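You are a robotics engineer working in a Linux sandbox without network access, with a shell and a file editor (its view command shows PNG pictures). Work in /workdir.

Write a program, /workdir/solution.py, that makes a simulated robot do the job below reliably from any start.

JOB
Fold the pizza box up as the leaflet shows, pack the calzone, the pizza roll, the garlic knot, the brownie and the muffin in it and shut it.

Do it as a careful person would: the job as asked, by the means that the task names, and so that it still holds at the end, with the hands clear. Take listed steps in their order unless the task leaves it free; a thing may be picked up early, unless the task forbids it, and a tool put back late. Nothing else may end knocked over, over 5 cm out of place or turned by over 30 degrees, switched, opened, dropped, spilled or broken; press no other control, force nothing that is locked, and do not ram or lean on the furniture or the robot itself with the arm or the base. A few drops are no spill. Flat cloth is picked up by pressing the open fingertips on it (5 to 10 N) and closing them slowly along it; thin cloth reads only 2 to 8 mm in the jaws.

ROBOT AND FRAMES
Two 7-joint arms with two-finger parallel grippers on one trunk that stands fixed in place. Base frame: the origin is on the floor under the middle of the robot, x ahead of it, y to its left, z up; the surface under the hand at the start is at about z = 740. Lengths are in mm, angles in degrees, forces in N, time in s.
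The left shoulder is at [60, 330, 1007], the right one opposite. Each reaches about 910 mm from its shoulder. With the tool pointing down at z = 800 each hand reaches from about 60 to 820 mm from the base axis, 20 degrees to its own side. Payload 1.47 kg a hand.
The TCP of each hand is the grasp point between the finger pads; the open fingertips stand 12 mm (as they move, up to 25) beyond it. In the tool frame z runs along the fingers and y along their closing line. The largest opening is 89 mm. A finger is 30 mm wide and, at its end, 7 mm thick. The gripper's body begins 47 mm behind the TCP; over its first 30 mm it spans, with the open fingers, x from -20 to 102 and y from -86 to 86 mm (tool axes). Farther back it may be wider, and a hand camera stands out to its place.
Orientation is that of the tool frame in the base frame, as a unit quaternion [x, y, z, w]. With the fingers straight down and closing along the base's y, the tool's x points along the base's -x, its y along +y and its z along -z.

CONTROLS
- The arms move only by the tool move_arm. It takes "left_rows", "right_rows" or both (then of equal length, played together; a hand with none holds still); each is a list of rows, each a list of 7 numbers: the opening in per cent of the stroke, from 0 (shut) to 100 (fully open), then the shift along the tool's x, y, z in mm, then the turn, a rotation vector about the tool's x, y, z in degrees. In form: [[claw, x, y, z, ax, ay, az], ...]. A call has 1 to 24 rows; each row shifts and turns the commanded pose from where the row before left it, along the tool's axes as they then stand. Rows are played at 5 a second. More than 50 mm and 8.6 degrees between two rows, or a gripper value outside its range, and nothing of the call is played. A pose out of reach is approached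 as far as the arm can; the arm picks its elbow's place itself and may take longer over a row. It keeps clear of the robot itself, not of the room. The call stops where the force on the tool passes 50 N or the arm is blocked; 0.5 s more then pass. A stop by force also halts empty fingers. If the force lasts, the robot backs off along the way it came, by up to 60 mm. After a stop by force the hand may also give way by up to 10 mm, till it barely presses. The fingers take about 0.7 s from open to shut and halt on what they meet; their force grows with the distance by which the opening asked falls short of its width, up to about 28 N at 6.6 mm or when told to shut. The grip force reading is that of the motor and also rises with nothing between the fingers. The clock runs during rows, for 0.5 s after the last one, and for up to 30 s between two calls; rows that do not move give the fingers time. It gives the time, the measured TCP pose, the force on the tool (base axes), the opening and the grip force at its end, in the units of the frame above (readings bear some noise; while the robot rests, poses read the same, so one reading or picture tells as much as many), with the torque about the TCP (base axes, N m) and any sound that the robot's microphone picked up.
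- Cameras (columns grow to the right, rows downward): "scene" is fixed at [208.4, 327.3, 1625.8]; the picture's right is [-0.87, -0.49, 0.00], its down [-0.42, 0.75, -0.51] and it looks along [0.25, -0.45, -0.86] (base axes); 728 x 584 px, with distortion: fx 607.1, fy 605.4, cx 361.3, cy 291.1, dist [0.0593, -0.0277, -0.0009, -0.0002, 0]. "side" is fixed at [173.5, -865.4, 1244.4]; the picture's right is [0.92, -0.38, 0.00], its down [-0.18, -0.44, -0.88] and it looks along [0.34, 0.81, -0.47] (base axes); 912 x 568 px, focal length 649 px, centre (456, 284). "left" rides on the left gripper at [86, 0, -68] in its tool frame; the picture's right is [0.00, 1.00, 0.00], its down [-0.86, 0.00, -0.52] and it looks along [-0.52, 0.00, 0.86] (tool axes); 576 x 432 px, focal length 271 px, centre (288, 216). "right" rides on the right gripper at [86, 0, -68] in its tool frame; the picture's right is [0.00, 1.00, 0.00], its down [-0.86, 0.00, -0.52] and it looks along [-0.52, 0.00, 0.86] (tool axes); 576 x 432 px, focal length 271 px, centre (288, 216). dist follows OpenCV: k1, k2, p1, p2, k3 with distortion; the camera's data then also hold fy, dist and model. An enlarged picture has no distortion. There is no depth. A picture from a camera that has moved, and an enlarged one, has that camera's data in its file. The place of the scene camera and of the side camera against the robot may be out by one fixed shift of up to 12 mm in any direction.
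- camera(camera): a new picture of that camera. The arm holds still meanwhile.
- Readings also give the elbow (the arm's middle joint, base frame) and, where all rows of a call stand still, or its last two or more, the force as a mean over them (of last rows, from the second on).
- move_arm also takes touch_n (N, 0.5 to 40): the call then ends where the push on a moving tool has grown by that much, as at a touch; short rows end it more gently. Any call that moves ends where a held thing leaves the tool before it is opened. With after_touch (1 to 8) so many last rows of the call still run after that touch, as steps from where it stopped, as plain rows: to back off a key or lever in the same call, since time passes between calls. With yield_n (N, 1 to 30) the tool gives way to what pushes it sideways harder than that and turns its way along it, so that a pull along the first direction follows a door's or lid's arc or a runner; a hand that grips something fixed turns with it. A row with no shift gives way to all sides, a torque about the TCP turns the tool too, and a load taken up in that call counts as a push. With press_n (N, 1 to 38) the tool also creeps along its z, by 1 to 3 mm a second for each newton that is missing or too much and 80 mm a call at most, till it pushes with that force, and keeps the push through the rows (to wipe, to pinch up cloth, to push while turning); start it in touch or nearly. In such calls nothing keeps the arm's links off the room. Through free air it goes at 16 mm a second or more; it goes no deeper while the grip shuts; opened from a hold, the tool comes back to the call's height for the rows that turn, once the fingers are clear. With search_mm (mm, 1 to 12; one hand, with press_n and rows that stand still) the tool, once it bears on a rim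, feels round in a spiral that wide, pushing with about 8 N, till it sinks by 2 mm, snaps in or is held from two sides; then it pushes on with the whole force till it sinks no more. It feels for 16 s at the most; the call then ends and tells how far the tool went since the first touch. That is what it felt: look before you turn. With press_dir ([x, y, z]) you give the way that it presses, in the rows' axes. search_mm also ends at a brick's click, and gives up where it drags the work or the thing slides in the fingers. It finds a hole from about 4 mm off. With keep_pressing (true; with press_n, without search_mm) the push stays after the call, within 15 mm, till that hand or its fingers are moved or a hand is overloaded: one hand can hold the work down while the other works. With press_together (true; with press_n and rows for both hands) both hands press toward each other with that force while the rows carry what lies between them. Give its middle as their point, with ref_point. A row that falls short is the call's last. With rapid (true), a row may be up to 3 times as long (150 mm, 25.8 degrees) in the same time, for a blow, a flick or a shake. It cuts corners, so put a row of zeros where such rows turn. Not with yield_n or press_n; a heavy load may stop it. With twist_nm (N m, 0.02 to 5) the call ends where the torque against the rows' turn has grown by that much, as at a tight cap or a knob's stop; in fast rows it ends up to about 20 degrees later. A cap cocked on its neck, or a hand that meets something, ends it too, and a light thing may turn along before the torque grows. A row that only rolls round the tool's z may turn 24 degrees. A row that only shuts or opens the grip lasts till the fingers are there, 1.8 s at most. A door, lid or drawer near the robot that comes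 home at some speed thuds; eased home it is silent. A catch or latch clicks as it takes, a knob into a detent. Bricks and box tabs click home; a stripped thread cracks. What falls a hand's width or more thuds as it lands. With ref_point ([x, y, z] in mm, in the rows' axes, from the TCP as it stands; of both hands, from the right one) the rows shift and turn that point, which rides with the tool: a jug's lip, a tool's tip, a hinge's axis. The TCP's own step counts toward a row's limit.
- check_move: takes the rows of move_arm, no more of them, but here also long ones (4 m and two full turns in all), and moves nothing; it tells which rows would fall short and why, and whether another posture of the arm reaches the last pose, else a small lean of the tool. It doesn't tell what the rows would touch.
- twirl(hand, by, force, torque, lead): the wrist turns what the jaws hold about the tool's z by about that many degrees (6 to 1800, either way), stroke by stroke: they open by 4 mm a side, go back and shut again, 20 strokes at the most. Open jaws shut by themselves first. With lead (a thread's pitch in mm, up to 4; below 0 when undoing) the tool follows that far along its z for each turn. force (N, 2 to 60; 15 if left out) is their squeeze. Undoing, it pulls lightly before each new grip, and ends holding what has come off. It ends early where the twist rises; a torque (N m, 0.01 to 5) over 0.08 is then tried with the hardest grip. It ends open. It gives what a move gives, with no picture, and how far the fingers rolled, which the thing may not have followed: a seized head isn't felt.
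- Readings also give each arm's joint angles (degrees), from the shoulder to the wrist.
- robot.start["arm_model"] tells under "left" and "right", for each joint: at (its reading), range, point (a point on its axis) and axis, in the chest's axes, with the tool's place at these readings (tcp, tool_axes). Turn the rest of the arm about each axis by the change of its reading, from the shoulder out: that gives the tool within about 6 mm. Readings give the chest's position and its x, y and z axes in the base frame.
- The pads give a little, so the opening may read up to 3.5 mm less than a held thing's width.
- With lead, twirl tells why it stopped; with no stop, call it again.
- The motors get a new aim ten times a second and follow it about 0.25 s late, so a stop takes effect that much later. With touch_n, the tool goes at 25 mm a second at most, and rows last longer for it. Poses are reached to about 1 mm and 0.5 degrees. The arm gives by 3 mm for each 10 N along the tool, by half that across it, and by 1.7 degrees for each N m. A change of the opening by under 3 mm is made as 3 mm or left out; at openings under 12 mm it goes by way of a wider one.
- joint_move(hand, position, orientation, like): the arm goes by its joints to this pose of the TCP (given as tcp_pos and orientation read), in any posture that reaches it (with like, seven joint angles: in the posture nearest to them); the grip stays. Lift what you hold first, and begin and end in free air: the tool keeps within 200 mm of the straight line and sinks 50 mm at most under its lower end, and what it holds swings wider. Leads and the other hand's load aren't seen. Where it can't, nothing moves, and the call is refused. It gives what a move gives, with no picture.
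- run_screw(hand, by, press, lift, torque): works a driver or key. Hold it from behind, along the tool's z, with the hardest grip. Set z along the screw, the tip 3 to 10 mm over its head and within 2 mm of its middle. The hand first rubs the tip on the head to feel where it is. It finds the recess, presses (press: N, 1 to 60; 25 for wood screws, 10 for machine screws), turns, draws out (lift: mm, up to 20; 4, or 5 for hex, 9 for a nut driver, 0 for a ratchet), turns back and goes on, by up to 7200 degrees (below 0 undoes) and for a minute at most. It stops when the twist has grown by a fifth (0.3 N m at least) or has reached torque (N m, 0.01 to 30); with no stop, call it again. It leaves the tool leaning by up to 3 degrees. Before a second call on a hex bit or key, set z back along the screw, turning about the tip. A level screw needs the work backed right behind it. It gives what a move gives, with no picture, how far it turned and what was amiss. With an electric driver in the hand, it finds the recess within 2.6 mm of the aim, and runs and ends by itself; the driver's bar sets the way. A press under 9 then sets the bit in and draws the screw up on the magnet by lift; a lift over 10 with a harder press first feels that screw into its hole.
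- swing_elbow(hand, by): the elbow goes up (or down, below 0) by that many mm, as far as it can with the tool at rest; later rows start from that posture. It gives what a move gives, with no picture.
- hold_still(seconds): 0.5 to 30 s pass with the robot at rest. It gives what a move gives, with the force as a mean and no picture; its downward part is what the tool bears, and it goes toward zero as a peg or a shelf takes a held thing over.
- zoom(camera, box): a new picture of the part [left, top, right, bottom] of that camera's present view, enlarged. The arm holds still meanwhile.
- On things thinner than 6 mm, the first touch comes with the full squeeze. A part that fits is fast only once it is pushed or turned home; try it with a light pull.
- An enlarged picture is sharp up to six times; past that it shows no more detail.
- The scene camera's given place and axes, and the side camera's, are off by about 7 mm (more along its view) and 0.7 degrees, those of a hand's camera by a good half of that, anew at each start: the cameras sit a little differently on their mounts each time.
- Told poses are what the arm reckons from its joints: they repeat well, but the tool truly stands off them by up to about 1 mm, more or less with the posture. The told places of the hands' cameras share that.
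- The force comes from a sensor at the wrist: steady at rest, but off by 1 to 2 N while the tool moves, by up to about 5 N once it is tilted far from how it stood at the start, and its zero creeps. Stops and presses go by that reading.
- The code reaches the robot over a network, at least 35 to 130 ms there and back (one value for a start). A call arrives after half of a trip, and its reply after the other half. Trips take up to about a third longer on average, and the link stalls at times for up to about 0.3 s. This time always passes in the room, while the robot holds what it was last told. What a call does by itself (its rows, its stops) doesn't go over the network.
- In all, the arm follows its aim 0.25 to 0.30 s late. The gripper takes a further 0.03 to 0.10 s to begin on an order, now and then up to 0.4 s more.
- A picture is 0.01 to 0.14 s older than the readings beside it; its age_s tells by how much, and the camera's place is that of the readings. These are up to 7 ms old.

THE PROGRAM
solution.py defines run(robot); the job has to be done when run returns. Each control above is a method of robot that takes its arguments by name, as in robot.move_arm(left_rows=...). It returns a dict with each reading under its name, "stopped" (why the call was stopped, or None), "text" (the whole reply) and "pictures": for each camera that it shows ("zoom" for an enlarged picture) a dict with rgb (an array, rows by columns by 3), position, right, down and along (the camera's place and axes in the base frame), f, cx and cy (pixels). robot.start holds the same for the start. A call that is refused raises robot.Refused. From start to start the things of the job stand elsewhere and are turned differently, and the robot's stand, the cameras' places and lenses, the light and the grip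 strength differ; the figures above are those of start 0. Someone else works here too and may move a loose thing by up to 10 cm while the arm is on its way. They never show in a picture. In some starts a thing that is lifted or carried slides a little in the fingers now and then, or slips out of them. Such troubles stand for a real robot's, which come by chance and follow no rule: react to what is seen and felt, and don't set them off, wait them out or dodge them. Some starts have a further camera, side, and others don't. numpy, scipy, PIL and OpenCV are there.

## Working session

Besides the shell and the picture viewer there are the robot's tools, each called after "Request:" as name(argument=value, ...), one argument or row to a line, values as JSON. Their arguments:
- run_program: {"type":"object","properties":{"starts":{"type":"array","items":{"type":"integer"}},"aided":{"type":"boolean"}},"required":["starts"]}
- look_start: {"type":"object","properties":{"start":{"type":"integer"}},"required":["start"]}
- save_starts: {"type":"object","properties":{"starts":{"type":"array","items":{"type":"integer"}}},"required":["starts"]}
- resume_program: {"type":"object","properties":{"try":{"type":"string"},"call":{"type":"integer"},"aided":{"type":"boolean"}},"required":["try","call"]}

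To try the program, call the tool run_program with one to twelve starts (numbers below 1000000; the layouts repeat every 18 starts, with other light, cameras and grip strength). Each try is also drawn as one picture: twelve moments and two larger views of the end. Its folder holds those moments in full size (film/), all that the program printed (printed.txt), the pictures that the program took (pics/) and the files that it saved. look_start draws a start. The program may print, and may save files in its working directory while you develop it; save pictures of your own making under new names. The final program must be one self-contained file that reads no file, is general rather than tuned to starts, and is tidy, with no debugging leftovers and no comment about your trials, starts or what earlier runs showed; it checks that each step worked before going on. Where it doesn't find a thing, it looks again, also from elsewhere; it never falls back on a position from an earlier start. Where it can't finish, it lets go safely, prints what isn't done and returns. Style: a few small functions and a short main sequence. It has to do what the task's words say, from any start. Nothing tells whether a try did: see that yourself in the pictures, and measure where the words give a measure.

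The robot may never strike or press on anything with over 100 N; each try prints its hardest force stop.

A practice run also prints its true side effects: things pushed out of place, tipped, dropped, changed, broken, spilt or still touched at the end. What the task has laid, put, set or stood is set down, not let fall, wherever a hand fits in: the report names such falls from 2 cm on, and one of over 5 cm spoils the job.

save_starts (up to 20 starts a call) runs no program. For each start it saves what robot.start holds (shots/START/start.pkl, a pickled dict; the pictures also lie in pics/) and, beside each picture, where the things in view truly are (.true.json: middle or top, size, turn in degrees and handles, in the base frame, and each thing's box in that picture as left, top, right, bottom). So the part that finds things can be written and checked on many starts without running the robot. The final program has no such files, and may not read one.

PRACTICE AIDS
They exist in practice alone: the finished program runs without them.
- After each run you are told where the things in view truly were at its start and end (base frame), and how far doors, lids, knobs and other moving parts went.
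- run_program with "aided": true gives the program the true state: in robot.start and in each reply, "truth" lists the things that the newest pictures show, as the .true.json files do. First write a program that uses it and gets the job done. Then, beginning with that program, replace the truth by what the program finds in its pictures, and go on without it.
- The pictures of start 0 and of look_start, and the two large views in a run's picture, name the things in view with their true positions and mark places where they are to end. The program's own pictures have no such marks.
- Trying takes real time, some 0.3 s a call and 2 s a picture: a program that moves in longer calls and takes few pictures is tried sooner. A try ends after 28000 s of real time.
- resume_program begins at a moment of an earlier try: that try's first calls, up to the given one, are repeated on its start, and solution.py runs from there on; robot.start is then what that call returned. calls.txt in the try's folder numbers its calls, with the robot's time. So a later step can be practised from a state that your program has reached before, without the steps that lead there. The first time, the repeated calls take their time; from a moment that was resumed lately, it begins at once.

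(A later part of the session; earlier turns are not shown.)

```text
truly, at the start (base frame, mm): pizza box middle [474.0, -133.0, 741.0], turned 159.0 degrees; calzone middle [303.0, 183.0, 764.0], turned -71.0 degrees; pizza box inside top [473.0, -134.0, 743.0], turned 159.0 degrees; pizza roll middle [398.0, 219.0, 763.0], turned -71.0 degrees; garlic knot middle [495.0, 252.0, 763.0], turned -71.0 degrees; brownie middle [373.0, 134.0, 763.0], turned -71.0 degrees; muffin middle [470.0, 167.0, 766.0], turned -71.0 degrees; pizza box right side middle [371.0, -93.0, 741.0], turned to 0.0 degrees (shut 90.0, open 0.0); pizza box back wall middle [433.0, -241.0, 741.0], turned to -0.0 degrees (shut 90.0, open 0.0); pizza box front wall middle [515.0, -25.0, 741.0], turned to -0.0 degrees (shut 90.0, open 0.0); pizza box right back ear middle [330.0, -201.0, 741.0], turned to 0.0 degrees (shut 90.0, open 0.0); pizza box left side middle [577.0, -172.0, 741.0], turned to 0.0 degrees (shut 90.0, open 0.0); pizza box right front ear middle [413.0, 17.0, 741.0], turned to -0.0 degrees (shut 90.0, open 0.0); pizza box wall top middle [524.0, -1.0, 741.0], turned to 0.0 degrees (shut 90.0, open 0.0); pizza box inner wall middle [533.0, 22.0, 741.0], turned to 0.0 degrees (shut 90.0, open 0.0); pizza box left back ear middle [536.0, -280.0, 741.0], turned to 0.0 degrees (shut 90.0, open 0.0)
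truly, at the end (base frame, mm): pizza box middle [413.0, -75.0, 741.0], turned 173.0 degrees; calzone middle [411.0, -73.0, 755.0], turned 174.0 degrees; pizza box inside top [413.0, -77.0, 743.0], turned 173.0 degrees; pizza roll middle [367.0, -121.0, 754.0], turned -91.0 degrees; garlic knot middle [445.0, -129.0, 754.0], turned -92.0 degrees; brownie middle [456.0, -35.0, 754.0], turned -96.0 degrees; muffin middle [376.0, -23.0, 757.0], turned -92.0 degrees; pizza box wall top middle [423.0, 15.0, 785.0], turned to 76.8 degrees (shut 90.0, open 0.0); pizza box lid middle [413.0, -80.0, 782.0], turned to 91.1 degrees (shut 90.0, open 0.0); pizza box left back ear middle [467.0, -172.0, 763.0], turned to 91.0 degrees (shut 90.0, open 0.0); pizza box left lid wing middle [498.0, -87.0, 765.0], turned to 87.4 degrees (shut 90.0, open 0.0); pizza box left side middle [502.0, -85.0, 763.0], turned to 89.1 degrees (shut 90.0, open 0.0); pizza box inner wall middle [423.0, 11.0, 765.0], turned to 102.0 degrees (shut 90.0, open 0.0); pizza box lid flap middle [422.0, 4.0, 763.0], turned to 103.4 degrees (shut 90.0, open 0.0); pizza box front wall middle [424.0, 18.0, 763.0], turned to 89.5 degrees (shut 90.0, open 0.0); pizza box right front ear middle [362.0, 22.0, 763.0], turned to 89.5 degrees (shut 90.0, open 0.0)
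truly, parts that move: pizza box right side turns from 90 (shut) to 0 (open) degrees: 0 at the start, 0 to 137.7 on the way, 89.1 at the end; pizza box back wall turns from 90 (shut) to 0 (open) degrees: -0 at the start, -0.7 to 90.6 on the way, 90.6 at the end; pizza box front wall turns from 90 (shut) to 0 (open) degrees: -0 at the start, -0.3 to 90.7 on the way, 89.5 at the end; pizza box right back ear turns from 90 (shut) to 0 (open) degrees: 0 at the start, -4.8 to 156.8 on the way, 90 at the end; pizza box left side turns from 90 (shut) to 0 (open) degrees: 0 at the start, 0 to 136.4 on the way, 89.1 at the end; pizza box right front ear turns from 90 (shut) to 0 (open) degrees: -0 at the start, -4.6 to 157.7 on the way, 89.5 at the end; pizza box wall top turns from 90 (shut) to 0 (open) degrees: 0 at the start, 0 to 82.6 on the way, 76.8 at the end; pizza box inner wall turns from 90 (shut) to 0 (open) degrees: 0 at the start, -4.7 to 127.4 on the way, 102 at the end
Done: the box is folded, packed and shut.

start 228: the program ran to its end; ended at 643 s after 316 calls; force stops 0; side effects: none; picture: runs/107_start228/film.png
truly, at the start (base frame, mm): pizza box middle [486.0, -98.0, 741.0], turned 175.0 degrees; calzone middle [319.0, 189.0, 764.0], turned -85.0 degrees; pizza box inside top [486.0, -99.0, 743.0], turned 175.0 degrees; pizza roll middle [420.0, 201.0, 763.0], turned -85.0 degrees; garlic knot middle [522.0, 209.0, 763.0], turned -85.0 degrees; brownie middle [375.0, 125.0, 763.0], turned -85.0 degrees; muffin middle [477.0, 133.0, 766.0], turned -85.0 degrees; pizza box right side middle [376.0, -87.0, 741.0], turned to 0.0 degrees (shut 90.0, open 0.0); pizza box right front ear middle [387.0, 30.0, 741.0], turned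 to -0.0 degrees (shut 90.0, open 0.0); pizza box front wall middle [497.0, 18.0, 741.0], turned to -0.0 degrees (shut 90.0, open 0.0); pizza box wall top middle [499.0, 42.0, 741.0], turned to 0.0 degrees (shut 90.0, open 0.0); pizza box inner wall middle [501.0, 67.0, 741.0], turned to 0.0 degrees (shut 90.0, open 0.0); pizza box right back ear middle [365.0, -202.0, 741.0], turned to 0.0 degrees (shut 90.0, open 0.0); bread board middle [423.0, 165.0, 746.0], turned -85.0 degrees; pizza box back wall middle [475.0, -213.0, 741.0], turned to -0.0 degrees (shut 90.0, open 0.0); pizza box left side middle [596.0, -108.0, 741.0], turned to 0.0 degrees (shut 90.0, open 0.0)
truly, at the end (base frame, mm): pizza box middle [414.0, -76.0, 741.0], turned 174.0 degrees; calzone middle [447.0, -128.0, 755.0], turned 174.0 degrees; pizza box inside top [414.0, -78.0, 743.0], turned 174.0 degrees; pizza roll middle [412.0, -80.0, 754.0], turned -106.0 degrees; garlic knot middle [367.0, -121.0, 754.0], turned -111.0 degrees; brownie middle [378.0, -26.0, 754.0], turned -96.0 degrees; muffin middle [457.0, -34.0, 757.0], turned -108.0 degrees; pizza box wall top middle [424.0, 14.0, 785.0], turned to 75.1 degrees (shut 90.0, open 0.0); pizza box lid middle [414.0, -80.0, 782.0], turned to 91.3 degrees (shut 90.0, open 0.0); pizza box left back ear middle [468.0, -173.0, 763.0], turned to 90.0 degrees (shut 90.0, open 0.0); pizza box left lid wing middle [499.0, -88.0, 765.0], turned to 87.4 degrees (shut 90.0, open 0.0); pizza box left side middle [503.0, -86.0, 763.0], turned to 89.1 degrees (shut 90.0, open 0.0); pizza box inner wall middle [424.0, 11.0, 765.0], turned to 103.6 degrees (shut 90.0, open 0.0); pizza box lid flap middle [423.0, 3.0, 762.0], turned to 103.3 degrees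 (shut 90.0, open 0.0); pizza box front wall middle [425.0, 18.0, 763.0], turned to 89.6 degrees (shut 90.0, open 0.0); pizza box right front ear middle [363.0, 21.0, 763.0], turned to 89.6 degrees (shut 90.0, open 0.0)
truly, parts that move: pizza box right side turns from 90 (shut) to 0 (open) degrees: 0 at the start, 0 to 136.9 on the way, 89.1 at the end; pizza box right front ear turns from 90 (shut) to 0 (open) degrees: -0 at the start, -3.4 to 159.7 on the way, 89.6 at the end; pizza box front wall turns from 90 (shut) to 0 (open) degrees: -0 at the start, -0.3 to 90.7 on the way, 89.6 at the end; pizza box wall top turns from 90 (shut) to 0 (open) degrees: 0 at the start, 0 to 80.9 on the way, 75.1 at the end; pizza box inner wall turns from 90 (shut) to 0 (open) degrees: 0 at the start, -4.6 to 127.7 on the way, 103.6 at the end; pizza box right back ear turns from 90 (shut) to 0 (open) degrees: 0 at the start, -3.6 to 157.8 on the way, 89.9 at the end; pizza box back wall turns from 90 (shut) to 0 (open) degrees: -0 at the start, -0.7 to 90.6 on the way, 90.4 at the end; pizza box left side turns from 90 (shut) to 0 (open) degrees: 0 at the start, 0 to 136.6 on the way, 89.1 at the end
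Done: the box is folded, packed and shut.

start 229: the program ran to its end; ended at 633 s after 308 calls; force stops 0; side effects: none; picture: runs/107_start229/film.png
truly, at the start (base frame, mm): pizza box middle [430.0, -129.0, 741.0], turned -161.0 degrees; calzone middle [334.0, 202.0, 764.0], turned -93.0 degrees; pizza box inside top [431.0, -131.0, 743.0], turned -161.0 degrees; pizza roll middle [436.0, 199.0, 763.0], turned -93.0 degrees; garlic knot middle [538.0, 193.0, 763.0], turned -93.0 degrees; brownie middle [381.0, 130.0, 763.0], turned -93.0 degrees; muffin middle [483.0, 124.0, 766.0], turned -93.0 degrees; bread board middle [434.0, 163.0, 746.0], turned -93.0 degrees; dishtowel middle [677.0, 156.0, 768.0], its own corners [[634.0, 176.0, 741.0], [664.0, 237.0, 766.0], [632.0, 220.0, 768.0], [717.0, 38.0, 754.0]], 16% lying open; pizza box left front ear middle [497.0, 18.0, 741.0], turned to -0.0 degrees (shut 90.0, open 0.0); pizza box back wall middle [467.0, -239.0, 741.0], turned to -0.0 degrees (shut 90.0, open 0.0); pizza box left side middle [535.0, -94.0, 741.0], turned to 0.0 degrees (shut 90.0, open 0.0); pizza box inner wall middle [377.0, 28.0, 741.0], turned to 0.0 degrees (shut 90.0, open 0.0); pizza box right side middle [325.0, -164.0, 741.0], turned to 0.0 degrees (shut 90.0, open 0.0); pizza box front wall middle [393.0, -19.0, 741.0], turned to -0.0 degrees (shut 90.0, open 0.0); pizza box left back ear middle [571.0, -203.0, 741.0], turned to 0.0 degrees (shut 90.0, open 0.0)
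truly, at the end (base frame, mm): pizza box middle [413.0, -75.0, 741.0], turned 173.0 degrees; calzone middle [412.0, -72.0, 755.0], turned 173.0 degrees; pizza box inside top [413.0, -77.0, 743.0], turned 173.0 degrees; pizza roll middle [367.0, -121.0, 754.0], turned -114.0 degrees; garlic knot middle [444.0, -128.0, 754.0], turned -112.0 degrees; brownie middle [455.0, -34.0, 754.0], turned -97.0 degrees; muffin middle [377.0, -24.0, 757.0], turned -114.0 degrees; pizza box wall top middle [423.0, 15.0, 785.0], turned to 76.0 degrees (shut 90.0, open 0.0); pizza box left back ear middle [467.0, -173.0, 763.0], turned to 89.9 degrees (shut 90.0, open 0.0); pizza box lid middle [412.0, -80.0, 781.0], turned to 91.5 degrees (shut 90.0, open 0.0); pizza box left lid wing middle [497.0, -87.0, 765.0], turned to 87.4 degrees (shut 90.0, open 0.0); pizza box left side middle [502.0, -86.0, 763.0], turned to 89.1 degrees (shut 90.0, open 0.0); pizza box inner wall middle [423.0, 11.0, 765.0], turned to 102.7 degrees (shut 90.0, open 0.0); pizza box lid flap middle [422.0, 4.0, 761.0], turned to 103.3 degrees (shut 90.0, open 0.0); pizza box front wall middle [424.0, 18.0, 763.0], turned to 89.5 degrees (shut 90.0, open 0.0); pizza box right front ear middle [362.0, 22.0, 763.0], turned to 89.6 degrees (shut 90.0, open 0.0)
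truly, parts that move: pizza box left front ear turns from 90 (shut) to 0 (open) degrees: -0 at the start, -2.3 to 157 on the way, 89.6 at the end; pizza box back wall turns from 90 (shut) to 0 (open) degrees: -0 at the start, -0.3 to 90 on the way, 90 at the end; pizza box left side turns from 90 (shut) to 0 (open) degrees: 0 at the start, 0 to 135.5 on the way, 89.1 at the end; pizza box inner wall turns from 90 (shut) to 0 (open) degrees: 0 at the start, -3.3 to 129 on the way, 102.7 at the end; pizza box right side turns from 90 (shut) to 0 (open) degrees: 0 at the start, 0 to 136.9 on the way, 88.5 at the end; pizza box front wall turns from 90 (shut) to 0 (open) degrees: -0 at the start, -0.3 to 90.7 on the way, 89.5 at the end; pizza box left back ear turns from 90 (shut) to 0 (open) degrees: 0 at the start, -2.3 to 158.9 on the way, 89.9 at the end; pizza box right lid wing turns from 90 (shut) to 0 (open) degrees: 0 at the start, -0.3 to 115 on the way, 87.4 at the end
Done: the box is folded, packed and shut.
```

```bash
cd /workdir && ls
```

```text
clear.py
clear2.py
ev.py
ev2.py
ev3.py
ev4.py
ev5.py
ev6.py
final.py
final_085.py
final_087.py
final_090.py
final_106.py
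final_build.py
grip.py
k1.py
k2.py
k3.py
kin.py
leaf.py
leaffit.py
lg.sh
lg2.sh
mk.py
mkset.py
mont.py
old
pics
probe.py
runs
shots
sm.sh
solution.py
src
src_045
src_048
src_072
src_079
src_080
src_084
src_086
src_087
src_090
src_106
st.sh
start0
t.py
t_room.py
tools.py
v
zm.sh
```

```bash
cd /workdir && cat src/c_fold.py
```

```text
# ---------------------------------------------------------------- folding

HOME, HOME_YAW = np.array([430.0, -155.0]), -5
SIDE = {"left": -1, "right": 1}
OTHER = {"left": "right", "right": "left"}


class Edge:
    """One hand's fingertip poses at one side of the box, by distance out from the middle, up and along."""

    def __init__(self, box, hand, out, yaw=None):
        self.box, self.hand, self.out, self.floor = box, hand, out, 0.0
        self.yaw = -90 * SIDE[hand] if yaw is None else yaw
        self.along = np.abs(np.cross(Z, out))

    def pose(self, out, z, claw, lean=0, along=0, finger=1):
        """finger is 1 for the outer pad, -1 for the inner one, 0 for their middle; lean tips the hand outward."""
        axes = rot(np.cross(Z, self.out), lean) @ join([0, 0, self.yaw])
        point = self.box.at(*(self.out * out + self.along * along + Z * (z + self.floor)))
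        return tip_pose(point, self.box.axes @ axes, claw, finger * np.sign(axes[:, 1] @ self.out))

    def push(self, arms):
        """The force with which the hand pushes inward."""
        return arms.force(self.hand) @ self.box.axes @ self.out


def rise(arms, hand, height=90):
    """Takes the hand straight up until its TCP is that high over the table."""
    arms.travel(hand, arms.shifted(hand, Z * max(0, TABLE + height - arms.aim[hand][0][2])))


def hover(arms, hand, pose, height=90):
    """Goes up, across and down to the pose."""
    level = max(TABLE + height, pose[0][2])
    up = arms.shifted(hand, Z * max(0, level - arms.aim[hand][0][2]))
    arms.travel(hand, up, (np.r_[pose[0][:2], level], *pose[1:]), pose)


def press_down(arms, hand, newtons):
    """Presses on the card under the fingertips without dragging it."""
    away = np.r_[arms.aim[hand][0][:2] - SHOULDER[hand], 0]
    arms.work(hand, arms.shifted(hand, -newtons * (Z / 2.2 + 0.2 * away / np.linalg.norm(away))), step=4)


def brace(arms, edge, out):
    """Sets the outer finger on the table against the card's edge and the inner finger on the card."""
    hover(arms, edge.hand, edge.pose(out + 4, 10, 100, 1.5))
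    arms.touch(edge.hand, -16 * Z)
    arms.work(edge.hand, arms.shifted(edge.hand, edge.box.axes @ edge.out * -4))


def pry_up(arms, edge, hinge, length, height, roll=0):
    """Lifts a flat panel's edge that high with a pad pressed against it, so that it stays a little off the table.

    With each stroke the pad rolls that many degrees further under the edge.
    """
    hand, rim, newtons = edge.hand, hinge + length, 14.5
    aim, lean = np.array([rim - newtons / 1.7, -0.5]), 5
    arms.work(hand, edge.pose(rim + 5, -0.7, 60, lean))
    arms.work(hand, edge.pose(*aim, 60, lean), step=3)
    for stroke in range(9):
        lifted = aim[1] + arms.pose(hand)[0][2] - arms.aim[hand][0][2]
        log(arms, 'arc %.1f' % lifted, edge, True)  # DEV
        outward = np.array(cos_sin(np.degrees(np.arcsin(np.clip(lifted / length, 0, 1)))))
        if lifted > height or (stroke and edge.push(arms) < 2):
            break
        lacking = newtons - outward @ [edge.push(arms), arms.force(hand)[2]]
        aim += length / 7 * outward[::-1] * [-1, 1] - np.clip(lacking / 1.7, -3, 3) * outward
        lean = 5 + roll * stroke
        arms.work(hand, edge.pose(*aim, 60, lean), step=2 if stroke else 1)
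    off_edge = [hinge, 0] + (length + 8) * outward
    arms.work(hand, edge.pose(*off_edge, 60, lean), edge.pose(rim + 6, 0.4 * length, 60, 8))
    log(arms, 'pried', edge, True)  # DEV


def find_floor(arms, edge, out):
    """Feels for the table with the outer fingertip."""
    edge.floor = 0.0
    hover(arms, edge.hand, edge.pose(out, 8, 60, 5))
    if not arms.touch(edge.hand, -14 * Z):
        raise Failed("the table was not felt")
    edge.floor = arms.aim[edge.hand][0][2] - edge.pose(out, 0, 60, 5)[0][2]


def fold_side(arms, edge):
    """Folds a raised side wall well past upright and holds it there until the crease has set."""
    way = [(136, 2.5, 60), (124, 3.5, 60), (117, 12, 60), (108, 19, 55), (98, 24, 45), (89, 26, 35),
           (72, 25, 35), (59, 19, 35)]
    if arms.move({edge.hand: [edge.pose(*p, 10) for p in way]}, step=6, touch_n=24):
        log(arms, 'jam', edge, True)  # DEV
        arms.work(edge.hand, arms.shifted(edge.hand, 20 * Z + 15 * edge.box.axes @ edge.out, 60))
        return False
    log(arms, 'over', edge, True)  # DEV
    folded = edge.push(arms) > 2.5
    if folded:
        arms.call("hold_still", seconds=6)
    arms.work(edge.hand, edge.pose(75, 26, 35, 10), edge.pose(105, 26, 35, 5))
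    return folded


def grip_side(arms, edge):
    """Takes hold of a standing side wall that is already between the fingers or below them."""
    arms.work(edge.hand, edge.pose(91, 7, 35, finger=0), step=20)
    arms.pinch(edge.hand, "the side wall", edge.pose(89, 7, 0, finger=0))


def find_blank(arms, eye):
    """Parks the right hand and surveys the table with the left one."""
    arms.jump("right", [330, -450, 1000], join([0, 0, -90]))
    eye.survey()


def raise_far_wall(arms, eye):
    """The left hand blocks the blank while the right one pries the far wall up, folds it and takes hold of it."""
    hover(arms, "left", eye.stand(eye.box.at(-90, 20, 290), 90 + eye.box.yaw), 100)
    arms.jump("right", eye.box.at(120, -90, 160), join([0, 0, -90]))
    for _ in range(6):
        box = eye.box
        stop, edge = Edge(box, "left", -X), Edge(box, "right", X)
        find_floor(arms, edge, 137)
        eye.find_box(BLANK, -90, 20)
        if np.linalg.norm(eye.box.at(130, 0, 0) - box.at(130, 0, 0)) > 4:
            continue
        brace(arms, stop, 130)
        press_down(arms, "left", 14)
        pry_up(arms, edge, 89, 41, 24, 2.5)
        if fold_side(arms, edge):
            return grip_side(arms, edge)
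        eye.find_box(NEAR_HALF, -90, 20)
    raise Failed("the far wall did not come up")


def draw_home(arms, eye):
    """Slides the blank by its far wall to where both hands reach all of it."""
    home = Box(HOME, HOME_YAW)
    nearer = min(home, eye.box, key=lambda box: box.centre[0])
    hover(arms, "left", eye.stand(nearer.at(-90, 20, 290), 90 + nearer.yaw), 100)
    for _ in range(3):
        position, axes, claw = arms.aim["right"]
        arms.work("right", (home.at(*eye.box.local(position)), home.axes @ eye.box.axes.T @ axes, claw), step=15)
        eye.box = home
        eye.find_box(NEAR_HALF, -90, 20)
        if np.linalg.norm(eye.box.centre - home.centre) < 8:
            return
    raise Failed("the blank did not follow the hand")


def raise_near_wall(arms, eye):
    """The right hand blocks the blank while the left one pries the near wall up and folds it."""
    for _ in range(6):
        stop, edge = Edge(eye.box, "right", X), Edge(eye.box, "left", -X)
        find_floor(arms, edge, 137)
        arms.work("right", stop.pose(94, 10, 100, 1.5))
        arms.touch("right", -16 * Z)
        arms.work("right", arms.shifted("right", eye.box.axes @ stop.out * -3.5))
        press_down(arms, "right", 14)
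        pry_up(arms, edge, 89, 41, 26, 4)
        arms.work("right", stop.pose(94, 10, 100, 1.5), stop.pose(91, 10, 35, finger=0))
        grip_side(arms, stop)
        if fold_side(arms, edge):
            return
        eye.find_box(NEAR_HALF, -90, 20)
    raise Failed("the near wall did not come up")


def fold_ear(arms, edge, end):
    """Sweeps an ear round and squeezes it toward its wall; a back ear for longer, or the back wall would jam on it."""
    def inner(out, along, claw, z=11):
        return edge.pose(out, z, claw, along=end * (along + 15), finger=-1)
    hover(arms, edge.hand, inner(122, 118, 14))
    arms.work(edge.hand, inner(80, 112, 14), inner(63, 99, 14), inner(62, 99, 58), inner(62, 70, 55),
              inner(66, 58, 45), inner(74, 56, 22))
    log(arms, 'ear', edge, True)  # DEV
    if end < 0:
        arms.call("hold_still", seconds=3)
    arms.work(edge.hand, inner(66, 58, 45), inner(60, 70, 55), inner(60, 102, 55))
    rise(arms, edge.hand)
    log(arms, 'eared', edge, True)  # DEV


def hold_base(arms, box, hand, v, newtons):
    """Presses the base down with the open fingertips, leaning away from the other hand."""
    axes = box.axes @ rot(X, 15 * SIDE[hand]) @ join([0, 0, 90 if hand == "left" else -270])
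    hover(arms, hand, tip_pose(box.at(0, v, 15), axes, 100))
    if not arms.touch(hand, -16 * Z):
        raise Failed("the base was not felt")
    press_down(arms, hand, newtons)
    log(arms, 'hold', hand=hand, box=box)  # DEV


def step_aside(arms, box, hand):
    """Takes the hand up and to its own end of the box."""
    rise(arms, hand, 110)
    arms.travel(hand, (box.at(0, -190 * SIDE[hand], 130), *arms.aim[hand][1:]))


def ears_left(eye, end):
    """The sides at which an ear of that end of the box still sticks out over the table."""
    view = eye.look_from(eye.box.at(0, 70, 290), 90 + eye.box.yaw)
    print('   ears', np.round(view.tints(np.array([eye.box.at(u, 120 * end, 28) for u in (94, -94)])) - eye.grey, 2).tolist())  # DEV
    return [out for out in (X, -X) if eye.sees_brown(view, [eye.box.at(94 * out[0], 120 * end, 28)])[0]]


def fold_ears(arms, eye):
    """At each end of the box one hand folds both ears in while the other holds the base down."""
    arms.work("right", arms.shifted("right", claw=35))
    for hand, end, hold, newtons in (("right", -1, 55, 8), ("left", 1, -45, 14)):
        sides = [X, -X]
        for _ in range(3):
            step_aside(arms, eye.box, hand)
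            hold_base(arms, eye.box, OTHER[hand], hold, newtons)
            for out in sides:
                fold_ear(arms, Edge(eye.box, hand, out), end)
            if hand == "right":
                step_aside(arms, eye.box, hand)
            sides = ears_left(eye, end)
            if not sides:
                break
        else:
            raise Failed("an ear stays out")


def on_inner_wall(edge, front, top, inner, claw=0):
    """The grip on the inner wall when the three creases of the front stand at these angles."""
    point = np.array([94, 1.5])
    for length, angle in ((43, front), (7, front + top), (7, front + top + inner)):
        point = point + length * np.array(cos_sin(angle))
    return edge.pose(*point, claw, 90 - angle, finger=0)


def between(edge, inner, outer):
    """The pose with the ends of the two pads at these (out, z) points."""
    span = np.subtract(outer, inner)
    lean = np.degrees(np.arctan2(-span[1], span[0]))
    return edge.pose(*inner, np.hypot(*span) / MM_PER_CLAW, lean, 52, finger=-1)


def raise_front_wall(arms, eye):
    """Gets a finger under the front panel, stands it up and starts the creases at its top."""
    VIEW[0] = 'left'  # DEV
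    edge = Edge(eye.box, "left", Y, 180)
    find_floor(arms, edge, 192)
    press_down(arms, "right", 17)
    held = arms.pose("right")[0]
    pry_up(arms, edge, 94, 89, 42)
    edge.box = eye.box = Box(eye.box.centre + arms.pose("right")[0] - held, eye.box.yaw)
    arms.work("left", edge.pose(190, 0.5, 100, 6), edge.pose(178, 1, 100, 6))
    log(arms, 'under', edge, True)  # DEV
    way = [(177, 7, 95, 9), (171, 18, 85, 15), (163, 29, 65, 25), (152, 32, 50, 35), (143, 36, 35, 42),
           (136, 39, 30, 45)]
    arms.work("left", *[edge.pose(*p) for p in way], step=5)
    log(arms, 'up', edge, True)  # DEV
    arms.pinch("left", "the inner wall", on_inner_wall(edge, 44, 1, 0), within=(1.5, 4.5))
    log(arms, 'grip', edge, True)  # DEV
    arms.work("left", on_inner_wall(edge, 28, 24, 6), on_inner_wall(edge, 6, 40, 12))
    log(arms, 'low', edge, True)  # DEV
    offset = np.array([0, 3.0, -8])
    for top, inner in ((42, 16), (35, 25), (27, 45), (22, 65), (20, 80), (18, 97)):
        position, axes, claw = on_inner_wall(edge, 0, top, inner)
        arms.work("left", (position + edge.box.axes @ offset, axes, claw), step=4)
        offset += np.clip((arms.force("left") @ edge.box.axes - [0, -3, 17]) / 2.5, -5, 5) * [0, 1, 1]
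        log(arms, 'turn %s' % offset, edge, inner > 90)  # DEV
    arms.call("hold_still", seconds=5)
    arms.work("left", on_inner_wall(edge, 15, 20, 70), on_inner_wall(edge, 45, 15, 52),
              on_inner_wall(edge, 40, 15, 52, 35))
    log(arms, 'free', edge, True)  # DEV


def roll_inner_wall(arms, edge):
    """Backs the front wall with one finger while the other rolls the inner wall down, and pinches the two."""
    VIEW[0] = 'left'  # DEV
    hover(arms, "left", between(edge, (156, 28), (168, 19)), 115)
    way = [((132, 36), (142, 24)), ((112, 52), (124, 28)), ((90, 64), (110, 31)), ((80, 66), (106, 31)),
           ((76, 57), (106, 30))]
    arms.work("left", *[between(edge, *p) for p in way], step=8)
    log(arms, 'roll', edge, True)  # DEV
    for p in (((77, 46), (107, 28)), ((76, 36), (106, 26)), ((78, 27), (105, 22)), ((82, 20), (104, 17))):
        position, axes, claw = between(edge, *p)
        lag = np.clip(arms.aim["left"][0] - arms.pose("left")[0], -10, 10)
        arms.work("left", (position + lag, axes, claw), step=6)
        log(arms, 'roll', edge, True)  # DEV
    arms.work("left", edge.pose(94, 13, 22, 5, 52, 0), edge.pose(94, 13, 0, 5, 52, 0))
    log(arms, 'pinch', edge, True)  # DEV
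    arms.work("left", edge.pose(91, 1, 0, 0, 52, 0), edge.pose(91, 7, 0, 0, 52, 0), step=3)
    log(arms, 'down', edge, True)  # DEV
    return arms.width("left") > 7


def seat_tabs(arms, box):
    """Presses on the wall top with the right hand while the left one eases its pinch."""
    def tips(u, v, z, back=5, near=0):
        return tip_pose(box.at(u, v, z), box.axes @ rot(X, back) @ rot(Y, -near) @ join([0, 0, -90]), 0)
    hover(arms, "right", tip_pose(box.at(0, -120, 80), box.axes @ join([5, 0, -270]), 0))
    arms.travel("right", tips(0, -120, 80), tips(-60, -60, 75), tips(-62, 88, 62, 25, 8))
    clicks = arms.clicks
    heights = iter(np.arange(45, 25, -1.5))
    for claw in (13.5, 0) * 5:
        while arms.force("right")[2] < 23 and (z := next(heights, None)):
            arms.move({"right": [tips(-62, 88, z, 25, 8)]}, 4)
            log(arms, 'seat', hand="right", box=box, pic=False)  # DEV
        arms.move({"left": [arms.shifted("left", claw=claw)] * 3})
        log(arms, 'ease', hand="right", box=box, pic=True)  # DEV
        if arms.clicks > clicks:
            break
    arms.move({"left": [arms.shifted("left", claw=30)]})
    log(arms, 'open', hand="right", box=box, pic=True)  # DEV
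    arms.travel("right", tips(-62, 88, 62, 25, 8), tips(-60, -60, 75), tips(0, -170, 100))


def lock_front_wall(arms, eye):
    """Rolls the inner wall over the ears until its tabs are heard to click into the base."""
    clicks = arms.clicks
    for _ in range(3):
        if roll_inner_wall(arms, Edge(eye.box, "left", Y, 180)):
            seat_tabs(arms, eye.box)
        if arms.clicks > clicks:
            return
        arms.work("left", arms.shifted("left", claw=70))
        rise(arms, "left", 130)
        hold_base(arms, eye.box, "right", -45, 14)
    raise Failed("the tabs did not click into their slots")
```

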